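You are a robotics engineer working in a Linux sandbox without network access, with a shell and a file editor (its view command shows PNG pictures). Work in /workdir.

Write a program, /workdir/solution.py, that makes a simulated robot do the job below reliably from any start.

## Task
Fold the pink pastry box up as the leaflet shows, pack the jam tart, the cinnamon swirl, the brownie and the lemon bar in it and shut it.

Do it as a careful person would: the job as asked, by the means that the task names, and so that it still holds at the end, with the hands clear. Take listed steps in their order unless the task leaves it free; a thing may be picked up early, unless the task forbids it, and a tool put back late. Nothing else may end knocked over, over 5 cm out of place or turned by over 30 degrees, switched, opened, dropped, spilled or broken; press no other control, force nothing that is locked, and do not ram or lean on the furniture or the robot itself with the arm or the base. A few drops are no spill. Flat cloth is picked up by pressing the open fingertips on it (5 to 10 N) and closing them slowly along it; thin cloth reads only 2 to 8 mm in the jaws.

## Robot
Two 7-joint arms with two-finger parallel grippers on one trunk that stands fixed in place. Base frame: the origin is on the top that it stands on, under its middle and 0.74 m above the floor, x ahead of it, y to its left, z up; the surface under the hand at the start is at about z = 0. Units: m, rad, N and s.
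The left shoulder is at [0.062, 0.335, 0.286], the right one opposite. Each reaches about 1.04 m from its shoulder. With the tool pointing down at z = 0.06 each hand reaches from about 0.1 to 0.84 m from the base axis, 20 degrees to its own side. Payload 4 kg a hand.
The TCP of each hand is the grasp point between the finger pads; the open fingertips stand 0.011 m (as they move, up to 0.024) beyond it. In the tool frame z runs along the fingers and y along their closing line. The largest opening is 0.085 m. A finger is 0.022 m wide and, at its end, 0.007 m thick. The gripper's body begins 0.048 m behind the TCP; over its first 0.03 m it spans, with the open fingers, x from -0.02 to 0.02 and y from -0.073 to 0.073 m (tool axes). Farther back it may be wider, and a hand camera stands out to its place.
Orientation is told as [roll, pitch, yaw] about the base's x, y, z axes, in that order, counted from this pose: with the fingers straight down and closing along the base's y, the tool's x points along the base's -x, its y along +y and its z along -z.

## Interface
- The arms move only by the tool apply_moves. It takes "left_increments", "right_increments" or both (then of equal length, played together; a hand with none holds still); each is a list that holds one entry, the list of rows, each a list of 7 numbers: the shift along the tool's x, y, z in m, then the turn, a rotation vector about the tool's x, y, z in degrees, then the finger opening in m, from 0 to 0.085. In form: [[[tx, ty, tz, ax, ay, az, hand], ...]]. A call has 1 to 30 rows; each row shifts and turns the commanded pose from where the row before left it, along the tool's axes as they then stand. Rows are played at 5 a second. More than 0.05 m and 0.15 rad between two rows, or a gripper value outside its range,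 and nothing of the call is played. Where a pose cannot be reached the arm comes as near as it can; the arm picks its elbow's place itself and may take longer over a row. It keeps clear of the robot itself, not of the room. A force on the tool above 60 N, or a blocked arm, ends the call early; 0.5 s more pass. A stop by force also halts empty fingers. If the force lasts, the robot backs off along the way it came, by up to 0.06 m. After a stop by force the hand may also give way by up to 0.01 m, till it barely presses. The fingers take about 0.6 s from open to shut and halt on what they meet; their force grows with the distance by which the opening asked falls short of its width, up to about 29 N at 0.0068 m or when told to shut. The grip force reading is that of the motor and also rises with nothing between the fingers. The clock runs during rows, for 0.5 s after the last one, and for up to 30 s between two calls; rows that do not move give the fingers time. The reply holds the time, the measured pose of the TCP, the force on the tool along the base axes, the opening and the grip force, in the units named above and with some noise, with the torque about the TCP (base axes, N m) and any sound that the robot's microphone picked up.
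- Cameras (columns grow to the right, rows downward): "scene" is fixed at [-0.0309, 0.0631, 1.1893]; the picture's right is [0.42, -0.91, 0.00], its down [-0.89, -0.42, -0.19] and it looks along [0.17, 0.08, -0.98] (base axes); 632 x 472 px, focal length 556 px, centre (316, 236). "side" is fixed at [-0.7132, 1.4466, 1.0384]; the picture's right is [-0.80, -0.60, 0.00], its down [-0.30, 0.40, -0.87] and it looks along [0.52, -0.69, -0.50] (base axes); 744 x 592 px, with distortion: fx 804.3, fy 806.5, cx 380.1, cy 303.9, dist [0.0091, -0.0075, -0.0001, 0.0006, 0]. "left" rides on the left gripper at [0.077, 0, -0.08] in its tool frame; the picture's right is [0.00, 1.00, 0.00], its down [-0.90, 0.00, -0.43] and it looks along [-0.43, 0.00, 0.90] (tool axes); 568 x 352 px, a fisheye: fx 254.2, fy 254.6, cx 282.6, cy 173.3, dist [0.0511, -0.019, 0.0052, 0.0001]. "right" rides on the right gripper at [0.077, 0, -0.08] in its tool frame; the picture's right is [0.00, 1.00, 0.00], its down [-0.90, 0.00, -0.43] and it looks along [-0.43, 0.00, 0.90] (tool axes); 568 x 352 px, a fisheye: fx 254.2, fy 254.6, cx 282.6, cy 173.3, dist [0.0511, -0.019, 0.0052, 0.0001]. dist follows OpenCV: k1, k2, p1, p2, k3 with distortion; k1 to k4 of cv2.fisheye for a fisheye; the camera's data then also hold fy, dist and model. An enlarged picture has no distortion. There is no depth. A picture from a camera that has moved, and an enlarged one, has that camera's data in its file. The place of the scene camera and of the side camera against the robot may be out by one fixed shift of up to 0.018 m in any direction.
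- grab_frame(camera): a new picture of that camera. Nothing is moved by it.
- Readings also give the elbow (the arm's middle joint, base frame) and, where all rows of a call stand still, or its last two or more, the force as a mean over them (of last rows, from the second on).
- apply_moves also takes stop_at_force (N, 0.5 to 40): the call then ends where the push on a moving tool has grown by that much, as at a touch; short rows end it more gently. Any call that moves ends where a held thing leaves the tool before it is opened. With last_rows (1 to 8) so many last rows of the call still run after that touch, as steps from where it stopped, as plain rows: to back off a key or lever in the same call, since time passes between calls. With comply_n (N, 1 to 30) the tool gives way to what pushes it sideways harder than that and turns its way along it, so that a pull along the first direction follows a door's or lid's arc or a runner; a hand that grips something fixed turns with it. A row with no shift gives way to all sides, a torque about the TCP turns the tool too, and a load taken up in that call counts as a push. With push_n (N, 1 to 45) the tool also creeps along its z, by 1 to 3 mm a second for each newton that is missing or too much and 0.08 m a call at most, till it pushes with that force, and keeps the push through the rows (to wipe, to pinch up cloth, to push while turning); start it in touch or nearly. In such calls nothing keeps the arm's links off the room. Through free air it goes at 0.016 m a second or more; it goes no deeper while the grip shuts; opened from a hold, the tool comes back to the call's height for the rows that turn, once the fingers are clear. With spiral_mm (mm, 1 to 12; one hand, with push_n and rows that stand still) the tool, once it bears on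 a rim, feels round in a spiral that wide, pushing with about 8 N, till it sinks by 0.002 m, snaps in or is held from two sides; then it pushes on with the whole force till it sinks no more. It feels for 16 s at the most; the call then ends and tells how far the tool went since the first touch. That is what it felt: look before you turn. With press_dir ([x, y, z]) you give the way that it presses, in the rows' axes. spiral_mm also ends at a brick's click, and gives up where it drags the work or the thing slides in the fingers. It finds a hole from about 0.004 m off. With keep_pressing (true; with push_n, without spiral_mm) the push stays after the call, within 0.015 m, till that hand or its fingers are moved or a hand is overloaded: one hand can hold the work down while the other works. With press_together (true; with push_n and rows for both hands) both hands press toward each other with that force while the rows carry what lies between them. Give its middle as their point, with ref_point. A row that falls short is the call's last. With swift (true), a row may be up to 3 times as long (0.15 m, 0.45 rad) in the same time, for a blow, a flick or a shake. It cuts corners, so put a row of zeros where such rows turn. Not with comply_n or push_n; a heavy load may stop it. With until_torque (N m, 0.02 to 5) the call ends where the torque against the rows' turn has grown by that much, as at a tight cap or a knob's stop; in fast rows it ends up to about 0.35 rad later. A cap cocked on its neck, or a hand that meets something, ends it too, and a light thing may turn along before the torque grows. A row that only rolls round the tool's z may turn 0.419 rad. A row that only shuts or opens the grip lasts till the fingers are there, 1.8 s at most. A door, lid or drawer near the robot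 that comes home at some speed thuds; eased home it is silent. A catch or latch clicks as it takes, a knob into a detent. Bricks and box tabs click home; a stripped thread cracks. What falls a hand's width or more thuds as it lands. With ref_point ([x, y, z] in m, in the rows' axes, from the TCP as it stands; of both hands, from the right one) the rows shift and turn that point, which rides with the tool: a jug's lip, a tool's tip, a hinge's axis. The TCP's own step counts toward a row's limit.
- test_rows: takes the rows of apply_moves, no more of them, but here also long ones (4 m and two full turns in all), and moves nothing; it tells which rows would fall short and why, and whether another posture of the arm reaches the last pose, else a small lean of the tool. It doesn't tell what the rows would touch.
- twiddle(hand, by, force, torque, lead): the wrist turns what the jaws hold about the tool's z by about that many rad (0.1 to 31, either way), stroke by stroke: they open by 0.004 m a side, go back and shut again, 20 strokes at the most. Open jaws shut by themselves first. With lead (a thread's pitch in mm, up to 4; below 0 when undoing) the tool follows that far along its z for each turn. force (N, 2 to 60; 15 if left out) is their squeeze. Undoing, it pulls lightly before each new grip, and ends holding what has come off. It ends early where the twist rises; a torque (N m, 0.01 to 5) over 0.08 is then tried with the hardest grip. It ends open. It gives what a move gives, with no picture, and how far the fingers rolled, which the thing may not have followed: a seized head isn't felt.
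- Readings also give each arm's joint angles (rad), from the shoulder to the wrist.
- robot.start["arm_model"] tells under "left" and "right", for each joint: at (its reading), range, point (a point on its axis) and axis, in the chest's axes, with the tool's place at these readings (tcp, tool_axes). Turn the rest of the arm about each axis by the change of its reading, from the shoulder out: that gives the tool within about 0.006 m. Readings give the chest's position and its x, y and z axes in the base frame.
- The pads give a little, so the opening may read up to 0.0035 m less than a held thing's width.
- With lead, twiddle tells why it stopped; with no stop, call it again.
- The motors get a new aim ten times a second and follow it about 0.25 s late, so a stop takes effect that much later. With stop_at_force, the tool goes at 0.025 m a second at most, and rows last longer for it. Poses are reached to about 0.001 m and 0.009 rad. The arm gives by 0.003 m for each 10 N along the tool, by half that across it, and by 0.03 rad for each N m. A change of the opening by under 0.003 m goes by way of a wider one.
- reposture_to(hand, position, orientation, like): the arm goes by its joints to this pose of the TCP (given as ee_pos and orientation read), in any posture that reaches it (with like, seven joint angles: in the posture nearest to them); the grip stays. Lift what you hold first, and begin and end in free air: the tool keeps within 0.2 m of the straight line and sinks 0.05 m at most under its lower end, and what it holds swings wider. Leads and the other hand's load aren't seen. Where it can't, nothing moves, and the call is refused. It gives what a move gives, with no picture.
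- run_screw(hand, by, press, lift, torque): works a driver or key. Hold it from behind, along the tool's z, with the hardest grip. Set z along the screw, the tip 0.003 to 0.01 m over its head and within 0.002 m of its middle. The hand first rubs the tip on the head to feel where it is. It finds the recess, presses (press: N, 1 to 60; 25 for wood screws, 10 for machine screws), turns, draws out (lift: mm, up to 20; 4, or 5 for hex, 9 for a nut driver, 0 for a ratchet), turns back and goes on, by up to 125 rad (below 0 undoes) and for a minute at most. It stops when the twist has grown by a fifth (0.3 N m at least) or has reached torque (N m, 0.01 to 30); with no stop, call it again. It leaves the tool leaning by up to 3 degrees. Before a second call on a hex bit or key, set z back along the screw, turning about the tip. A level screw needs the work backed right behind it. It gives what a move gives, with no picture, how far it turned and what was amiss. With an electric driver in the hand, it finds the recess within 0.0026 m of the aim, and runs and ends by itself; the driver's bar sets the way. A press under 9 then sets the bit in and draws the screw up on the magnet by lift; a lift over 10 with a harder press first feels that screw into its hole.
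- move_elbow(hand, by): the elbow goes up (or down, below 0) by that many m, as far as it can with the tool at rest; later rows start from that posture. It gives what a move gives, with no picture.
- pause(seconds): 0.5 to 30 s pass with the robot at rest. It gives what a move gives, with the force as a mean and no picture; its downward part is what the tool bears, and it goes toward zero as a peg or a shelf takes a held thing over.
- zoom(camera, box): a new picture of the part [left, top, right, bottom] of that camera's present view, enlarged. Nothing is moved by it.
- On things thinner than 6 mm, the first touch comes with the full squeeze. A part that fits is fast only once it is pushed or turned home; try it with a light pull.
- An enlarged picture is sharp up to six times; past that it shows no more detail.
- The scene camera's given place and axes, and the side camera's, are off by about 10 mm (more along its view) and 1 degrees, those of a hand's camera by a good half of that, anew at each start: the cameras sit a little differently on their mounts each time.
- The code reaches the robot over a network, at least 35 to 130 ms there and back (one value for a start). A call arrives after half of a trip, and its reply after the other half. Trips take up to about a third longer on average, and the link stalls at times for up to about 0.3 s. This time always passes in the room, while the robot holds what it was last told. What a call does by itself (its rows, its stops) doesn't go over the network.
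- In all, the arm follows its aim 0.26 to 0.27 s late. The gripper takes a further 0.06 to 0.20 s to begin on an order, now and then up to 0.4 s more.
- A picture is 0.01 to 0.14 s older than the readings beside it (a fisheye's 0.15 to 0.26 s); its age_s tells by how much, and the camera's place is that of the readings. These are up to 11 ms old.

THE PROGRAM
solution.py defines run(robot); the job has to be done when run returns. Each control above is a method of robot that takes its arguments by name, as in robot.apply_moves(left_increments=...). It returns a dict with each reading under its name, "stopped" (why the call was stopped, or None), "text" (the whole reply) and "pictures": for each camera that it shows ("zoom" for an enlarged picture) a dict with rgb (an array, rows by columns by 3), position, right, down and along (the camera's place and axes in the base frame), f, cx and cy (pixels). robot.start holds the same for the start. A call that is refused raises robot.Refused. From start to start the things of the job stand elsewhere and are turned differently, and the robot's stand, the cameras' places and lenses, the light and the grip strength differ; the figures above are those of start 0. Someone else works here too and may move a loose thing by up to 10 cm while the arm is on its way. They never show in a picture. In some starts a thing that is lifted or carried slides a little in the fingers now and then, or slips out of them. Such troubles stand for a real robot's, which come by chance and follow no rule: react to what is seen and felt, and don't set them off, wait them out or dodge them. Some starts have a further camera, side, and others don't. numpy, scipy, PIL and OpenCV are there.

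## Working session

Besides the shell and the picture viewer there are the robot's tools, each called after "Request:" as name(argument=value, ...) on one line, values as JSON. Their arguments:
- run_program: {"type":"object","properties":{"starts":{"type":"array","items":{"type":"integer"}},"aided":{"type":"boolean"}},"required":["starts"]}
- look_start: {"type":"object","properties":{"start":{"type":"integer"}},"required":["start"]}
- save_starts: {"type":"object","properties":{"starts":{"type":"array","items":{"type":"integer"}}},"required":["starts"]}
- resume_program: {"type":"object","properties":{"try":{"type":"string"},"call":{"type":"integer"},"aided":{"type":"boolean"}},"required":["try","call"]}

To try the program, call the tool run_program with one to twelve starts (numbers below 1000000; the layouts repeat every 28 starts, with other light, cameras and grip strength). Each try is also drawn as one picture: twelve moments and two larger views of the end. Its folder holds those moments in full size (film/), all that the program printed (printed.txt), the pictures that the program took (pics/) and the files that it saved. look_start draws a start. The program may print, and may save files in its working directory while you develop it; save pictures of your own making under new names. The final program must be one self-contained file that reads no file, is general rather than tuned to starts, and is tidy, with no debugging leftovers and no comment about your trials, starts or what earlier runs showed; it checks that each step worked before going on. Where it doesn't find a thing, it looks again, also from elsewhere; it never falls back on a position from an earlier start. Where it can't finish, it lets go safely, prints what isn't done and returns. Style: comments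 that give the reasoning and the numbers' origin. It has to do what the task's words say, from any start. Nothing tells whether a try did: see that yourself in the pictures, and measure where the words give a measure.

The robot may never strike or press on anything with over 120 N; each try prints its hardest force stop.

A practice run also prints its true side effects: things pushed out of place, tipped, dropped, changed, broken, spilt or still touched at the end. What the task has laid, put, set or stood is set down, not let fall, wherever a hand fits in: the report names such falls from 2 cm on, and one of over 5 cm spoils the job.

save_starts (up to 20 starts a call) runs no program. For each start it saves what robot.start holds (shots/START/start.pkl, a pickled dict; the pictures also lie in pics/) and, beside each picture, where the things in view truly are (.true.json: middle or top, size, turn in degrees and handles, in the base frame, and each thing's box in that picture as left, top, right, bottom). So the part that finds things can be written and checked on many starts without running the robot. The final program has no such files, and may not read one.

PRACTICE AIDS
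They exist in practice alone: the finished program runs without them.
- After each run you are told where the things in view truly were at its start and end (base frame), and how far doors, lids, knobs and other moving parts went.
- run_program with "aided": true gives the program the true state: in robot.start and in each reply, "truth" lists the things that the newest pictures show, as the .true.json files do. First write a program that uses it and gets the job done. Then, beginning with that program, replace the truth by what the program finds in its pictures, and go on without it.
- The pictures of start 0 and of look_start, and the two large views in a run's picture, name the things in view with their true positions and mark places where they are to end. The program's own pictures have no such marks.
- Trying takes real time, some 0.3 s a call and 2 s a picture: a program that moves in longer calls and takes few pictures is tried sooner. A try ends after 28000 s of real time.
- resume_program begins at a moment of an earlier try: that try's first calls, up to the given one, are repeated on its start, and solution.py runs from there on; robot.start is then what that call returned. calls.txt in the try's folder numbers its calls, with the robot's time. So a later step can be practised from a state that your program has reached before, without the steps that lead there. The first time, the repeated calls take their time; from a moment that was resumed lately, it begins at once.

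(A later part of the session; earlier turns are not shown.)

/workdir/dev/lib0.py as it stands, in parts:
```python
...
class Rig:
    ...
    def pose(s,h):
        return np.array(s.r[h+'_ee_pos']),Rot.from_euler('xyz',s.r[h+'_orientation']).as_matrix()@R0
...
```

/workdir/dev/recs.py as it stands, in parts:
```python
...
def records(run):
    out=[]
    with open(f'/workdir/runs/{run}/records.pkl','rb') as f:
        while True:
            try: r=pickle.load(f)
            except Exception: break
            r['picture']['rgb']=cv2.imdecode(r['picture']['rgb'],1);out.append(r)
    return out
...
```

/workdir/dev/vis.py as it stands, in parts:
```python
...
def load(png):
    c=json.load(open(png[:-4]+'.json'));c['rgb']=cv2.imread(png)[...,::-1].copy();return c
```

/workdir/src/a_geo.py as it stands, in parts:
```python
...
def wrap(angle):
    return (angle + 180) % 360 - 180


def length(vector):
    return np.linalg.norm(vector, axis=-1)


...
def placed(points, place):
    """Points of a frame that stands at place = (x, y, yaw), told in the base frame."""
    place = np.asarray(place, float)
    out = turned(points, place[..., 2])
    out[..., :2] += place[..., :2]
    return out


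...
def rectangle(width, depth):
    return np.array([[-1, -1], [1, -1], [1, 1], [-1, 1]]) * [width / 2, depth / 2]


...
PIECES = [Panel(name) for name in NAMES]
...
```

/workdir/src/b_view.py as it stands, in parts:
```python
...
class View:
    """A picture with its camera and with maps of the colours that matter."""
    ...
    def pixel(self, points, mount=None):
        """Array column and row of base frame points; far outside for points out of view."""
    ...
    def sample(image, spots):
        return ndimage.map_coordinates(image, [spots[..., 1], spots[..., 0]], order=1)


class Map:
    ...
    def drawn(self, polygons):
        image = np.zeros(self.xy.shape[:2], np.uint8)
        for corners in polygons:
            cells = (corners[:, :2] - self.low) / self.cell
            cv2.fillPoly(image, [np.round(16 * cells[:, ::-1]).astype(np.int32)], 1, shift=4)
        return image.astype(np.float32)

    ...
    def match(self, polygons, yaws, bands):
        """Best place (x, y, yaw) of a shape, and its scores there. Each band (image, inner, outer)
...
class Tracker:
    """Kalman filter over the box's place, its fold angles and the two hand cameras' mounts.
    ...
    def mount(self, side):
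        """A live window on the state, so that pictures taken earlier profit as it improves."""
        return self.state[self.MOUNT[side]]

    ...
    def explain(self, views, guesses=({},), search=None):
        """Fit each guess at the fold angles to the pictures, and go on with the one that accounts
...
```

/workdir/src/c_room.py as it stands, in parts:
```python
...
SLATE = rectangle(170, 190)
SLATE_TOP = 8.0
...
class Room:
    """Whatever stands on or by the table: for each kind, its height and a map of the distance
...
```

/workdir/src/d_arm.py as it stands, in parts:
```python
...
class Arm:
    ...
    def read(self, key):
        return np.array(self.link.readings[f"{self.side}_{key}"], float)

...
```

```bash
cd /workdir; cat dev/recs.py dev/hooks.py dev/build.sh dev/rooms.py; ls runs/*/records.pkl | wc -l; du -sh runs; nproc; free -g
```

```text
import pickle,cv2,numpy as np
def records(run):
    out=[]
    with open(f'/workdir/runs/{run}/records.pkl','rb') as f:
        while True:
            try: r=pickle.load(f)
            except Exception: break
            r['picture']['rgb']=cv2.imdecode(r['picture']['rgb'],1);out.append(r)
    return out
if __name__=='__main__':
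    import sys
    R=[r for r in records(sys.argv[1]) if r['n'] in map(int,sys.argv[2:])]
    ims=[r['picture']['rgb'][...,::-1].copy() for r in R]
    for im,r in zip(ims,R): cv2.putText(im,str(r['n']),(5,20),0,.7,(0,255,255),2)
    c=min(3,len(ims));ims+=[0*ims[0]]*(-len(ims)%c)
    cv2.imwrite('/tmp/v.png',np.vstack([np.hstack(ims[i:i+c]) for i in range(0,len(ims),c)]))


# ============================ development hooks (never part of the final program)
import pickle as _pk, time as _tm, traceback as _tb, os as _os
np.set_printoptions(precision=1, suppress=True, linewidth=220)
_LOG = open("log.txt", "w")
_T0 = _tm.time()
TRUTH = {}
_print = print
FRESH = set()
_S = {"clock": 0, "n": 0}
_SHORT = dict(zip(NAMES, "b Rs Ls Rfe Lfe F T I Rbe Lbe B L Rw Lw Fl".split()))
_TN = {"right wing": "right lid wing", "left wing": "left lid wing", "flap": "lid flap"}
USE_TRUTH = globals().get("USE_TRUTH", False)
TRIES = globals().get("TRIES")
if TRIES:
    Job.TRIES = TRIES
STOP_AFTER = globals().get("STOP_AFTER")


def log(*a):
    _print(f"[{_S['clock']:.0f} #{_S['n']}]", *a, file=_LOG, flush=True)


def print_(*a, _p=print):
    log("PRINT", *a)


def _take(r):
    _S["clock"] = r.get("clock", _S["clock"])
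    if r.get("truth"):
        FRESH.clear()
    for t in r.get("truth") or []:
        TRUTH[t["name"]] = t
        FRESH.add(t["name"])


def true_state():
    b = TRUTH.get("pink pastry box")
    if not b:
        return None
    ang = [b["tilt"]] + [TRUTH.get("pink pastry box " + _TN.get(n, n), {}).get("now", 0) for n in NAMES[1:]]
    return np.array([b["centre"][0] * 1000, b["centre"][1] * 1000, b["yaw"]]), np.array(ang, float)


def angs(a, skip=(0, 90)):
    return " ".join(f"{_SHORT[n]}={x:.0f}" for n, x in zip(NAMES, a) if min(abs(x - s) for s in skip) > 1.6)


_call = Link.call


_VER = open("verbose.txt", "w")
_JOINTS = open("joints.pkl", "wb")


def call(self, control, **kw):
    r = _call(self, control, **kw)
    _S["n"] += 1
    _take(r)
    if control == "test_rows":
        if "every row" not in r["text"]:
            log("   TEST", r["text"][:400].replace("\n", " | "))
        return r
    for l in r.get("text", "").split("\n"):
        if any(w in l for w in ("out of reach", "passed its limit", "blocked", "left the", "slip", "heard")) and not l.startswith("truth") and control != "move_elbow":
            log("   TXT", l[:230])
    job = _S.get("job")
    if control != "grab_frame" and job:
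        t = true_state() or (job.box.place, job.box.angles)
        _pk.dump((_S["n"], {k: r[k] for k in r if k.startswith(("left_", "right_"))}), _JOINTS)
        _JOINTS.flush()
        for arm in job.arms:
            if f"{arm.side}_increments" in kw or kw.get("hand") == arm.side or (control == "pause" and arm is _S.get("last")):
                _S["last"] = arm
                ax = Rotation.from_euler("xyz", arm.read("orientation")).as_matrix() * [-1, 1, -1]
                tip = 1000 * arm.read("ee_pos") + ax[:, 2] * overhang(arm.jaws())
                _print(f"#{_S['n']} {_S['clock']:.0f}", _tb.extract_stack()[-4].name[:9], arm.side[0], local(tip, t[0]), "F", turned(arm.read("force"), -t[0][2]),
                       f"g {arm.jaws():.1f}/{float(arm.read('gripper_force')):.0f}",
                       angs(t[1]) if t[1].round().tolist() != _S.get("ang") else "", "STOP" if r["stopped"] else "",
                       "|", (1000 * arm.read("ee_pos")).round().astype(int), "q", np.degrees(arm.read("joint angles")).round().astype(int), file=_VER, flush=True)
                _S["ang"] = t[1].round().tolist()
    for name, t in TRUTH.items():
        if name in FRESH and ("pink" not in name or name == "pink pastry box") and "centre" in t:
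            c, old = np.array(t["centre"]) * 1000, _S.get("pos " + name)
            held = job and (any(a.load for a in job.arms) or (name == "pink pastry box" and any(f.name in ("carry", "drag") for f in _tb.extract_stack()[-8:])))
            if old is not None and length((c - old)[:2]) > 8 and not held:
                log("   MOVED", name, old, "->", c, t.get("yaw"), t.get("tilt"))
            _S["pos " + name] = c
    return r


Link.call = call
_view = Job.view
RECORDS = open("records.pkl", "wb")


def view(self, arm):
    v = _view(self, arm)
    p = dict(v.picture)
    p["rgb"] = cv2.imencode(".png", np.asarray(p["rgb"]))[1]
    _pk.dump(dict(picture=p, side=arm.side, state=self.box.state.copy(), cover=self.box.cover.copy(), loose=self.box.loose.copy(), laden=v.laden, doubt=self.doubt,
                  truth=true_state(), things={k: TRUTH[k] for k in TRUTH if "pink" not in k}, n=_S["n"], tag=_S.get("tag"), pose=arm.pose.copy(),
                  caller=[f.name for f in _tb.extract_stack()[-6:-1]]), RECORDS)
    RECORDS.flush()
    return v


Job.view = view
_explain = Tracker.explain
_belied = Tracker._belied


def explain(self, views, guesses=({},), search=None):
    r = _explain(self, views, guesses, search)
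    t = true_state()
    head = "  " + ("look" if len(guesses) == 1 else "INSPECT") + ("-search" if search else "") + " " + "".join(v.side[0] for v in views)
    bel = [round(float(_belied(self, v))) for v in views]
    head += ("" if r else " FAILED") + (f" bel {bel}" if max(bel) > 3 else "")
    if t is None:
        log(head, self.place, angs(self.angles))
        return r
    e = self.place - t[0]
    e[2] = wrap(e[2])
    e[:2] = turned(e[:2], -t[0][2])
    d = self.angles - t[1]
    fresh = ["pink pastry box " + _TN.get(n, n) in FRESH for n in NAMES]
    log(head, "err", e, ("| " + angs(t[1])) if len(guesses) > 1 else "", "|", " ".join(f"{_SHORT[n]}{x:+.0f}" for n, x, f in zip(NAMES, d, fresh) if abs(x) > 4 and f))
    return r


Tracker.explain = explain


def _wrap_log(cls, name, show):
    old = getattr(cls, name)

    def new(self, *a, **k):
        t = _tm.process_time()
        r = old(self, *a, **k)
        log(show(self, a, r), f"({_tm.process_time() - t:.1f}s)")
        return r
    setattr(cls, name, new)


def _opt(self, a, r):
    o, h, route = r
    tag = o.tag[0].panel if isinstance(o.tag, tuple) else f"take {o.tag}"
    _S["tag"] = tag
    return f"choose {tag} {o.arm.side[0]} {o.poses[1][3:5]} hold {None if h is None else h[1][[0, 1, 3, 4]]} {route[0]} -> {route[-1] if len(route) > 1 else 'stay'}"


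_wrap_log(Planner, "choose", _opt)
_wrap_log(Planner, "leg", lambda s, a, r: f" leg {r[0].side[0]} {r[1][[0, 1, 3]]} {len(r[2])}/{len(a[0])}")
_wrap_log(Job, "survey", lambda s, a, r: f"survey {s.box.place} slate {s.room.slate} {[p.place for p in s.pastries]}")
_survey = Job.survey


RESUME = globals().get("RESUME")   # (run folder, call, first step)


def survey(self):
    _S["job"] = self
    if RESUME:
        d = _pk.load(open(f"/workdir/runs/{RESUME[0]}/room.pkl", "rb"))
        self.room.obstacles, self.room.slate = d["obstacles"], d["slate"]
        self.room.set_clutter(d["obstacles"]["clutter"][0] < 0)
        _pk.dump(d, open("room.pkl", "wb"))
        for p, q in zip(self.pastries, d["pastries"]):
            p.place, p.seen = q, q is not None
        with open(f"/workdir/runs/{RESUME[0]}/records.pkl", "rb") as f, contextlib.suppress(EOFError):
            while True:
                r = _pk.load(f)
                if r["n"] > RESUME[1]:
                    break
                self.box.state[:], self.box.cover, rec = r["state"], r["cover"], r
        t = rec["truth"]
        if t:
            for n, x in zip(NAMES, t[1]):
                TRUTH.setdefault("pink pastry box " + _TN.get(n, n), {"now": x})
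            t = true_state() or t
            self.box.expect_place(t[0], 1)
            self.box.expect_angles({n: x for n, x in zip(NAMES[1:], t[1][1:]) if abs(x) > 2}, 2)
            if t[1][INDEX["inner wall"]] > 85:
                self.box.expect_angles(RollFront().result, 0.7)
        _S["skip"] = True
        _S["n"] = RESUME[1]
        return
    _survey(self)
    _pk.dump(dict(obstacles={k: (v[0].astype("f4"), v[1]) for k, v in self.room.obstacles.items()}, slate=self.room.slate, box=self.box.place,
                  pastries=[p.place for p in self.pastries], truth=dict(TRUTH), poses=[a.pose for a in self.arms]), open("room.pkl", "wb"))
    if STOP_AFTER == "survey":
        raise GiveUp


Job.survey = survey
_locate = Pastry.locate


def locate(self, *a, **k):
    r = _locate(self, *a, **k)
    t = TRUTH.get(self.name)
    if t:
        tp = np.array([t["centre"][0] * 1000, t["centre"][1] * 1000, t["yaw"]])
        e = None if self.place is None else np.append((self.place - tp)[:2], 0 if self.round else wrap(2 * (self.place - tp)[2]) / 2)
        log("  locate", self.name, r, "err", e, "true", tp, t["centre"][2], t["tilt"])
    else:
        log("  locate", self.name, r, self.place)
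    return r


Pastry.locate = locate
_attempt = Job.attempt


def attempt(self, what, *a):
    if _S.get("skip") and RESUME[2] not in what:
        return
    _S["skip"] = False
    log("==", what, f"real {_tm.time() - _T0:.0f}")
    _attempt(self, what, *a)
    if STOP_AFTER and STOP_AFTER in what:
        raise GiveUp


Job.attempt = attempt
print = print_


def run(robot):
    _take(robot.start)
    try:
        job = Job(robot)
        job.run()
    except Exception:
        log(_tb.format_exc())
        return
    log("END", f"real {_tm.time() - _T0:.0f}")
    t = true_state()
    if t:
        log(angs(t[1]), {p.name: (local(np.array(TRUTH[p.name]["centre"]) * 1000, t[0]).round().tolist(), TRUTH[p.name]["tilt"]) for p in job.pastries})
#!/bin/bash
# build.sh final | build.sh "PYTHON SETTINGS"
cd /workdir
if [ "$1" = final ]; then cat src/?_*.py > solution.py; else (cat src/?_*.py; echo; echo "$1"; cat dev/hooks.py; [ -n "$2" ] && cat $2) > solution.py; fi
python3 -m py_compile solution.py && wc -l solution.py
# approximate rooms of all layouts from the start pictures, for offline planning
import pickle,sys,time,glob,json
exec("".join(open(f).read() for f in sorted(glob.glob('src/?_*.py'))))
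np.set_printoptions(precision=0,suppress=True,linewidth=200)
out={};tops=[]
G=Room.GRID
for s in range(28):
    st=pickle.load(open(f'shots/{s}/start.pkl','rb'))
    th={}
    for f in glob.glob(f'shots/{s}/pics/*.true.json'):
        d=json.load(open(f))
        for t in (d if isinstance(d,list) else d['things']): th[t['name']]=t
    pl=lambda n: np.array([th[n]['centre'][0]*1000,th[n]['centre'][1]*1000,th[n]['yaw']])
    P={n:pl(n) for n in ('brownie','lemon bar','jam tart','cinnamon swirl')}
    slate=pl('serving slate') if 'serving slate' in th else np.append(np.mean(list(P.values()),0)[:2],P['jam tart'][2])
    V=[View(p) for p in st['pictures'].values()]
    bare=np.max([ndimage.uniform_filter(v.sample(v.wood,G.spots(v,0)),3) for v in V],0)>.6
    blank=ndimage.binary_dilation(G.drawn([placed(p.corners,pl('pink pastry box')) for p in PIECES]+[placed(SLATE,slate)]),iterations=5)
    parts=ndimage.label(ndimage.binary_opening(bare,iterations=2)|blank)[0]
    free=parts==np.bincount(parts[blank]).argmax()
    out[s]=dict(free=free,box=pl('pink pastry box'),slate=slate,pastries=P,leaflet=pl('pastry box leaflet') if 'pastry box leaflet' in th else None)
    im=np.dstack([free*255]*3).astype('u1')[::-1,::-1][40:200].copy();cv2.putText(im,str(s),(5,20),0,.7,(0,0,255),2);tops.append(im)
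pickle.dump(out,open('dev/rooms0.pkl','wb'))
cv2.imwrite('/tmp/v.png',np.vstack([np.hstack(tops[i:i+4]) for i in range(0,28,4)]))
88
2.3G	runs
2
               total        used        free      shared  buff/cache   available
Mem:               3           0           1           0           2           3
Swap:              0           0           0
```

```bash
cd /workdir; cat > dev/sv.py <<'EOF'
import sys,glob,pickle,time
sys.path.insert(0,'/workdir/dev')
exec("".join(open(f).read() for f in sorted(glob.glob('/workdir/src/?_*.py'))))
np.set_printoptions(precision=2,suppress=True,linewidth=200)
def survey_records(run):
    out=[]
    with open(f'/workdir/runs/{run}/records.pkl','rb') as f:
        while True:
            try: r=pickle.load(f)
            except Exception: break
            if 'survey' not in r.get('caller',[]): break
            r['picture']['rgb']=cv2.imdecode(r['picture']['rgb'],1);out.append(r)
    return out
if __name__=='__main__':
    R=survey_records(sys.argv[1])
    print(len(R))
    box=Tracker()
    V=[View(r['picture'],r['side'],box.mount(r['side'])) for r in R[:6]]
    print(box.explain(V,search=(Room.GRID,np.arange(-180,180,4))),box.place)
    t=R[-1]['things']
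    sl=np.array(t['serving slate']['centre'])*1000
    rows=[]
    for v in V:
        pts=placed(rectangle(150,170),np.array([sl[0],sl[1],t['serving slate']['yaw']]))
        s=v.pixel(np.c_[pts[:,:2],np.full(4,8)])
        print('level',v.level,[ (k,v.sample(ndimage.uniform_filter(getattr(v,k),5),s)) for k in ('red','blue','light','slate')])
        rows.append(np.hstack([v.picture['rgb'][...,::-1],np.dstack([v.slate*255,v.wood*255,v.pink*255]).astype('u1')]))
    cv2.imwrite('/tmp/v.png',np.vstack(rows[2:5]))
EOF
python3 dev/sv.py 064_start240
```

```text
18
True [ 189.   -100.31 -123.25]
level 4.688337 [('red', array([-0.02,  0.  ,  0.  , -0.03], dtype=float32)), ('blue', array([ 0.01,  0.  ,  0.  , -0.03], dtype=float32)), ('light', array([-0.22,  0.  ,  0.  , -0.43], dtype=float32)), ('slate', array([1., 0., 0., 1.], dtype=float32))]
level 4.6794834 [('red', array([-0.  ,  0.  ,  0.  ,  0.05], dtype=float32)), ('blue', array([-0.01,  0.  ,  0.  , -0.1 ], dtype=float32)), ('light', array([-0.43,  0.  ,  0.  , -0.54], dtype=float32)), ('slate', array([1.  , 0.  , 0.  , 0.71], dtype=float32))]
level 4.6901283 [('red', array([-0.01,  0.03,  0.06, -0.04], dtype=float32)), ('blue', array([-0.01, -0.06, -0.2 , -0.03], dtype=float32)), ('light', array([-0.15, -0.15, -0.39, -0.37], dtype=float32)), ('slate', array([1.  , 0.86, 0.53, 1.  ], dtype=float32))]
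level 4.617193 [('red', array([-0.02, -0.02,  0.01, -0.03], dtype=float32)), ('blue', array([ 0.02, -0.02, -0.07, -0.03], dtype=float32)), ('light', array([-0.26, -0.38, -0.45, -0.46], dtype=float32)), ('slate', array([1.  , 1.  , 0.85, 0.99], dtype=float32))]
level 4.7544227 [('red', array([0.04, 0.03, 0.18, 0.02], dtype=float32)), ('blue', array([-0.08, -0.08, -0.84, -0.1 ], dtype=float32)), ('light', array([-0.44, -0.32,  0.02, -0.56], dtype=float32)), ('slate', array([0.77, 0.86, 0.  , 0.85], dtype=float32))]
level 4.657875 [('red', array([0.04, 0.03, 0.02, 0.11], dtype=float32)), ('blue', array([-0.13, -0.14, -0.12, -0.23], dtype=float32)), ('light', array([-1.53, -1.52, -1.31, -1.64], dtype=float32)), ('slate', array([0.24, 0.  , 0.15, 0.02], dtype=float32))]
```

View /tmp/v.png

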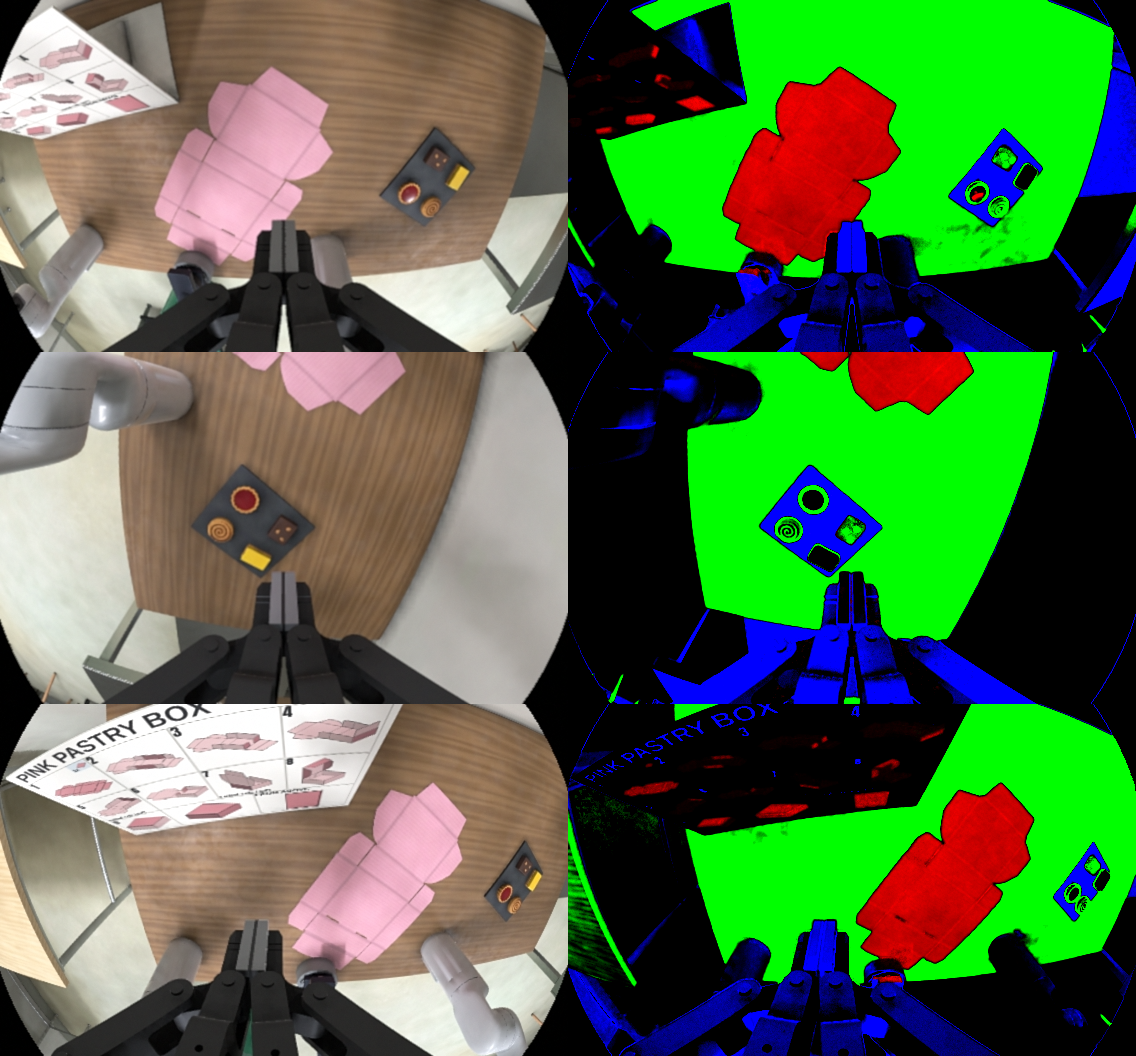

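```bash
cd /workdir; cat > /tmp/t.py <<'EOF'
exec(open('/workdir/dev/sv.py').read().split("if __name__")[0])
R=survey_records('064_start240')
box=Tracker()
views=[View(r['picture'],r['side'],box.mount(r['side'])) for r in R[:6]]
box.explain(views,search=(Room.GRID,np.arange(-180,180,4)))
grid=Room.GRID
card=[placed(p.corners,box.place) for p in PIECES]
spots = [grid.spots(view, 0) for view in views]
bare = np.max([ndimage.uniform_filter(v.sample(v.wood, s), 3) for v, s in zip(views, spots)], 0) > 0.6
grey = np.max([v.sample(v.slate, s) for v, s in zip(views, spots)], 0) * ~bare
blank = ndimage.binary_dilation(grid.drawn(card), iterations=2)
parts = ndimage.label(ndimage.binary_opening(bare, iterations=2) | blank)[0]
free = parts == np.bincount(parts[blank]).argmax()
corners = cv2.boxPoints(cv2.minAreaRect(grid.xy[free].astype(np.float32)))
grey *= grid.drawn([corners])
bands = [((grey - (bare | blank)) / 2, -np.inf, 0), (free, 0, 25)]
print(grid.match([SLATE], np.arange(0, 180, 3), bands))
ims=[np.dstack([v.sample(v.slate,s),v.sample(v.wood,s),v.sample(v.pink,s)]) for v,s in zip(views,spots)]+[np.dstack([grey,bare,blank]),np.dstack([free]*3)]
ims=[(255*i).astype('u1')[::-1,::-1] for i in ims]
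cv2.imwrite('/tmp/v.png',cv2.resize(np.vstack([np.hstack(ims[i:i+2]) for i in range(0,8,2)]),None,fx=1.4,fy=1.4))
EOF
python3 /tmp/t.py
```

```text
(array([ 240, -570,   57]), array([0.09, 1.  ], dtype=float32))
```

View /tmp/v.png

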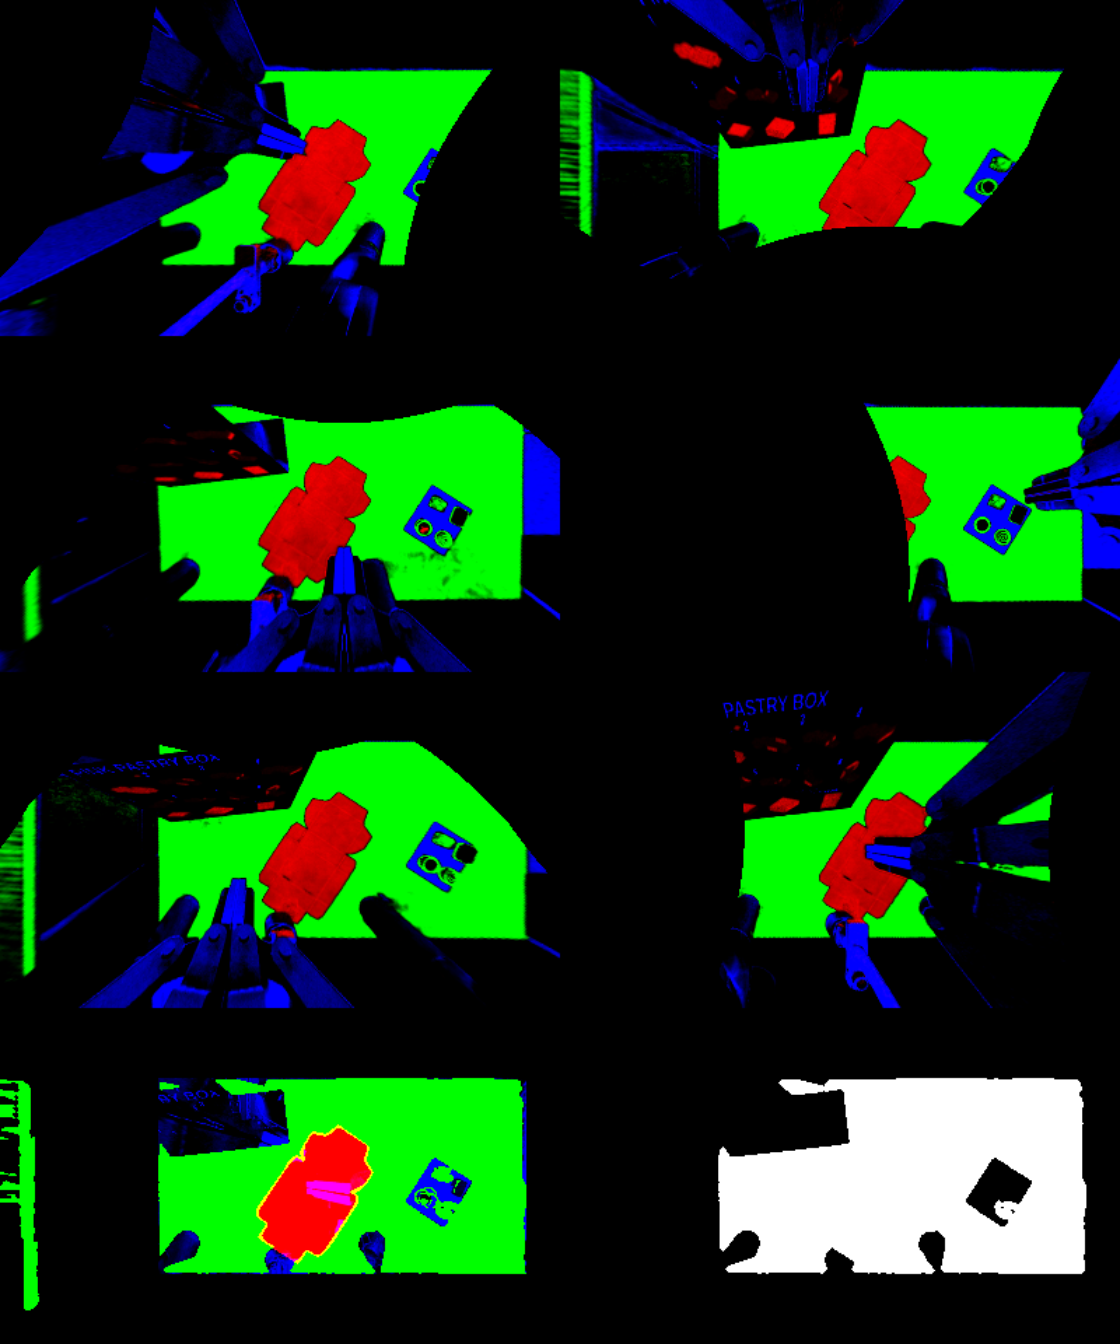

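```bash
cd /workdir; cat > /tmp/t.py <<'EOF'
exec(open('/workdir/dev/sv.py').read().split("if __name__")[0])
import os
for f in sorted(glob.glob('/workdir/runs/*/records.pkl'))[::-1]:
    run=f.split('/')[-2]
    R=survey_records(run)
    if len(R)<6 or 'serving slate' not in R[-1].get('things',{}): continue
    box=Tracker()
    views=[View(r['picture'],r['side'],box.mount(r['side'])) for r in R[:6]]
    ok=box.explain(views,search=(Room.GRID,np.arange(-180,180,4)))
    grid=Room.GRID
    t=R[-1]['things']['serving slate'];sl=np.array(t['centre'][:2])*1000
    card=[placed(p.corners,box.place) for p in PIECES]
    spots = [grid.spots(view, 0) for view in views]
    bare = np.max([ndimage.uniform_filter(v.sample(v.wood, s), 3) for v, s in zip(views, spots)], 0) > 0.6
    grey = np.max([v.sample(v.slate, s) for v, s in zip(views, spots)], 0) * ~bare
    blank = ndimage.binary_dilation(grid.drawn(card), iterations=2)
    parts = ndimage.label(ndimage.binary_opening(bare, iterations=2) | blank)[0]
    free = parts == np.bincount(parts[blank]).argmax()
    corners = cv2.boxPoints(cv2.minAreaRect(grid.xy[free].astype(np.float32)))
    grey *= grid.drawn([corners])
    bands = [((grey - (bare | blank)) / 2, -np.inf, 0), (free, 0, 25)]
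    p0,s0=grid.match([SLATE], np.arange(0, 180, 3), bands)
    g=o=0
    for view in views:
        s, eye = grid.spots(view, 0.75 * SLATE_TOP), view.pose()[0]
        steep = length(grid.xy - eye[:2]) < 1.2 * eye[2]
        g = g + steep * view.sample(view.slate, s)
        o = o + steep * view.sample(view.wood + view.pink, s)
    ev=(g-o)/(g+o+.3)
    p1,s1=grid.match([SLATE], np.arange(0, 180, 3), [(ev,-12,0),(-ev,0,12)])
    ev2=np.where(length(grid.xy-sl)<140,-1,ev)
    p2,s2=grid.match([SLATE], np.arange(0, 180, 3), [(ev2,-12,0),(-ev2,0,12)])
    print(run,ok,sl.round(),'old',round(length(p0[:2]-sl)),s0,'new',round(length(p1[:2]-sl)),round(wrap(2*(p1[2]-t['yaw']))/2),s1,'second',p2,s2,flush=True)
EOF
timeout 560 python3 /tmp/t.py
```

```text
064_start251 True [  57. -160.] old 9 [0.24 0.9 ] new 2 -1 [0.56 0.5 ] second [460 355  96] [-0.09  0.69]
064_start250 True [ 283. -225.] old 3 [0.19 1.  ] new 3 0 [0.57 0.8 ] second [455 240  96] [0.05 0.54]
064_start249 True [ 234. -561.] old 10 [0.2  0.99] new 4 0 [0.61 0.74] second [485  60  84] [-0.05  0.57]
064_start248 True [ 167. -574.] old 9 [0.21 0.98] new 2 2 [0.56 0.77] second [360 170  90] [-0.01  0.63]
064_start246 True [ 239. -166.] old 4 [0.21 0.98] new 1 -1 [0.66 0.7 ] second [510 395 105] [0.05 0.57]
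064_start245 True [ 179. -568.] old 4 [0.2  0.98] new 5 -1 [0.48 0.81] second [460 115 105] [-0.04  0.54]
064_start241 True [ 334. -264.] old 1 [0.18 0.97] new 1 0 [0.76 0.69] second [380 355  78] [-0.07  0.64]
064_start240 True [ 243. -562.] old 9 [0.09 1.  ] new 4 0 [0.36 0.85] second [495  60  96] [0.09 0.52]
064_start234 True [ 130. -163.] old 5 [0.22 0.98] new 2 -1 [0.49 0.69] second [320 460 102] [-0.02  0.56]
064_start206 True [ 130. -163.] old 5 [0.24 0.99] new 2 2 [0.41 0.86] second [320 460 102] [-0.01  0.57]
063_start206 True [ 130. -163.] old 5 [0.22 1.  ] new 2 2 [0.43 0.83] second [320 460 102] [0.   0.57]
061_start180 True [ 269. -279.] old 1 [0.21 0.99] new 1 1 [0.66 0.79] second [500 345  90] [-0.03  0.67]
061_start174 True [ 290. -251.] old 4 [0.26 1.  ] new 1 -1 [0.66 0.78] second [450 345 105] [-0.08  0.62]
061_start169 True [ 216. -604.] old 1 [0.19 0.98] new 1 -1 [0.46 0.78] second [510  55  93] [0.04 0.55]
060_start163 True [ 196. -122.] old 2 [0.23 0.95] new 2 -1 [0.76 0.69] second [405 505 102] [-0.02  0.62]
060_start159 True [ 337. -242.] old 4 [0.21 1.  ] new 4 0 [0.47 0.86] second [445 360  75] [-0.12  0.67]
060_start153 True [ 261. -269.] old 1 [0.25 0.98] new 1 -1 [0.68 0.81] second [465 370  96] [-0.09  0.66]
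060_start152 True [ 269. -279.] old 4 [0.23 0.99] new 4 -2 [0.63 0.81] second [500 345  90] [-0.05  0.66]
060_start149 True [ 178. -104.] old 3 [0.18 0.99] new 3 -1 [0.38 0.83] second [365 465  99] [-0.03  0.6 ]
060_start145 True [ 271. -340.] old 1 [0.18 1.  ] new 1 1 [0.5 0.8] second [420 320  84] [-0.17  0.69]
060_start119 True [ 323. -217.] old 4 [0.18 1.  ] new 4 0 [0.43 0.81] second [505 360  90] [0.02 0.51]
060_start115 True [ 318. -234.] old 3 [0.25 0.96] new 3 -1 [0.78 0.58] second [ 510 -670    0] [ 0.75 -0.3 ]
057_start119 True [ 323. -217.] old 4 [0.18 1.  ] new 4 0 [0.42 0.81] second [505 360  90] [0.02 0.49]
057_start117 True [ 271. -339.] old 1 [0.19 1.  ] new 1 1 [0.47 0.8 ] second [415 320  84] [-0.18  0.68]
055_start54 True [ 283. -225.] old 3 [0.21 1.  ] new 3 0 [0.57 0.76] second [ 480 -705   90] [ 0.66 -0.09]
055_start53 True [ 234. -561.] old 4 [0.15 0.97] new 1 0 [0.57 0.82] second [485  60  84] [0.12 0.49]
055_start52 True [ 167. -574.] old 6 [0.14 0.99] new 2 2 [0.47 0.8 ] second [360 170  90] [-0.08  0.67]
055_start51 True [ 196. -122.] old 3 [0.15 0.97] new 2 -1 [0.69 0.73] second [405 505 102] [-0.04  0.62]
055_start50 True [ 239. -166.] old 4 [0.17 0.98] new 1 -1 [0.62 0.74] second [505 395 105] [-0.05  0.59]
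055_start49 True [ 179. -568.] old 4 [0.2  0.97] new 2 -1 [0.44 0.78] second [460 115 108] [-0.01  0.51]
055_start46 True [ 148. -151.] old 8 [0.17 0.98] new 3 2 [0.49 0.73] second [400 460  99] [-0.04  0.6 ]
055_start45 True [ 334. -264.] old 1 [0.18 1.  ] new 1 0 [0.69 0.79] second [380 355  78] [-0.04  0.65]
055_start44 True [ 243. -562.] old 9 [0.12 1.  ] new 4 0 [0.42 0.82] second [495  60  96] [0.07 0.5 ]
054_start55 True [  57. -160.] old 7 [0.25 0.89] new 2 -1 [0.47 0.51] second [455 355  96] [-0.13  0.68]
054_start43 True [ 289. -244.] old 1 [0.18 1.  ] new 1 -2 [0.55 0.71] second [490 375  87] [0.02 0.66]
054_start42 True [ 194. -168.] old 4 [0.15 0.99] new 2 2 [0.49 0.74] second [420 455 102] [-0.07  0.6 ]
054_start38 True [ 130. -163.] old 5 [0.22 0.99] new 2 2 [0.5 0.7] second [320 455  99] [-0.04  0.61]
054_start37 True [ 178. -104.] old 3 [0.18 0.99] new 2 -1 [0.36 0.86] second [365 465  99] [-0.02  0.63]
054_start34 True [ 290. -251.] old 4 [0.2  0.99] new 1 -1 [0.67 0.78] second [455 345 105] [-0.06  0.63]
053_start84 True [ 259. -195.] old 4 [0.2 1. ] new 1 1 [0.48 0.76] second [355 470  90] [-0.06  0.61]
053_start41 True [ 261. -269.] old 1 [0.17 0.98] new 1 -1 [0.68 0.82] second [465 365  96] [-0.16  0.69]
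053_start40 True [ 269. -279.] old 4 [0.2  0.99] new 1 1 [0.66 0.75] second [500 350  90] [-0.    0.56]
053_start38 True [ 130. -163.] old 5 [0.2 1. ] new 2 2 [0.49 0.71] second [320 455  99] [-0.04  0.61]
053_start37 True [ 178. -104.] old 3 [0.18 1.  ] new 2 -1 [0.35 0.85] second [365 465  99] [-0.03  0.64]
053_start34 True [ 290. -251.] old 6 [0.18 1.  ] new 1 -1 [0.67 0.77] second [455 345 105] [-0.05  0.63]
053_start32 True [ 275. -255.] old 5 [0.13 0.99] new 0 2 [0.51 0.8 ] second [505 355  90] [-0.08  0.67]
049_start84 True [ 259. -195.] old 6 [0.28 0.98] new 4 1 [0.5  0.69] second [ 520 -555   90] [ 0.65 -0.21]
049_start64 True [ 251. -213.] old 2 [0.2  0.98] new 2 -3 [0.56 0.74] second [395 460  93] [-0.13  0.65]
049_start58 True [ 214. -646.] old 6 [0.14 0.99] new 4 1 [0.22 0.76] second [475  50  90] [0.14 0.47]
049_start57 True [ 216. -604.] old 8 [0.1  0.99] new 1 -1 [0.5  0.83] second [510  60  93] [0.13 0.37]
049_start39 True [ 280. -211.] old 1 [0.25 0.98] new 1 0 [0.71 0.69] second [385 410  99] [-0.07  0.61]
049_start38 True [ 130. -163.] old 5 [0.2  0.99] new 2 -1 [0.47 0.7 ] second [320 455  99] [-0.03  0.62]
049_start33 True [ 271. -340.] old 1 [0.2 1. ] new 1 1 [0.45 0.82] second [420 320  84] [-0.16  0.66]
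049_start31 True [ 318. -234.] old 3 [0.18 0.99] new 3 -1 [0.65 0.7 ] second [ 445 -655   90] [ 0.82 -0.34]
047_start47 True [ 337. -242.] old 4 [0.18 1.  ] new 4 0 [0.46 0.87] second [450 360  75] [-0.15  0.67]
047_start41 True [ 261. -269.] old 6 [0.16 1.  ] new 1 -1 [0.65 0.82] second [465 365  96] [-0.17  0.69]
047_start36 True [ 251. -213.] old 2 [0.2  0.99] new 2 -3 [0.54 0.76] second [395 460  93] [-0.12  0.64]
047_start35 True [ 323. -217.] old 4 [0.21 0.98] new 4 0 [0.51 0.74] second [505 365  90] [0.03 0.66]
047_start32 True [ 275. -255.] old 5 [0.13 0.99] new 0 2 [0.49 0.79] second [505 355  90] [-0.1   0.66]
047_start30 True [ 214. -646.] old 6 [0.14 0.99] new 4 1 [0.24 0.76] second [475  50  90] [0.04 0.5 ]
046_start8 True [ 251. -213.] old 2 [0.17 0.99] new 2 -3 [0.53 0.81] second [395 460  93] [-0.05  0.59]
046_start7 True [ 323. -217.] old 4 [0.24 1.  ] new 4 0 [0.56 0.84] second [505 360  90] [-0.12  0.7 ]
046_start4 True [ 275. -254.] old 1 [0.21 0.98] new 1 2 [0.58 0.77] second [505 360  93] [0.07 0.6 ]
046_start2 True [ 214. -646.] old 10 [0.16 1.  ] new 4 1 [0.29 0.8 ] second [475  50  90] [0.07 0.52]
046_start19 True [ 337. -242.] old 4 [0.22 1.  ] new 4 0 [0.57 0.84] second [450 360  75] [-0.13  0.66]
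046_start13 True [ 261. -269.] old 1 [0.2  0.99] new 1 -1 [0.63 0.82] second [465 365  96] [-0.09  0.69]
045_start8 True [ 251. -213.] old 2 [0.17 0.99] new 2 -3 [0.52 0.81] second [395 460  93] [-0.05  0.59]
045_start7 True [ 323. -217.] old 4 [0.24 1.  ] new 4 0 [0.55 0.84] second [505 360  90] [-0.12  0.7 ]
045_start4 True [ 275. -254.] old 1 [0.2  0.98] new 1 2 [0.57 0.77] second [505 355  90] [-0.01  0.69]
045_start2 True [ 214. -646.] old 10 [0.14 0.99] new 4 1 [0.31 0.8 ] second [475  50  90] [0.06 0.52]
045_start19 True [ 337. -242.] old 4 [0.22 1.  ] new 4 0 [0.56 0.84] second [445 360  75] [-0.14  0.65]
045_start13 True [ 261. -269.] old 1 [0.2  0.99] new 1 -1 [0.65 0.83] second [465 365  96] [-0.09  0.69]
039_start4 True [ 275. -254.] old 1 [0.18 0.99] new 1 2 [0.56 0.74] second [505 355  90] [0.01 0.69]
036_start7 True [ 323. -217.] old 4 [0.25 1.  ] new 4 0 [0.56 0.84] second [505 360  90] [-0.14  0.7 ]
036_start4 True [ 275. -254.] old 1 [0.21 0.98] new 1 2 [0.58 0.77] second [505 355  90] [-0.02  0.69]
036_start2 True [ 214. -646.] old 10 [0.15 1.  ] new 4 1 [0.3 0.8] second [475  50  90] [0.06 0.52]
036_start0 True [ 259. -195.] old 4 [0.2 1. ] new 1 1 [0.47 0.77] second [360 470  90] [0.01 0.61]
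```

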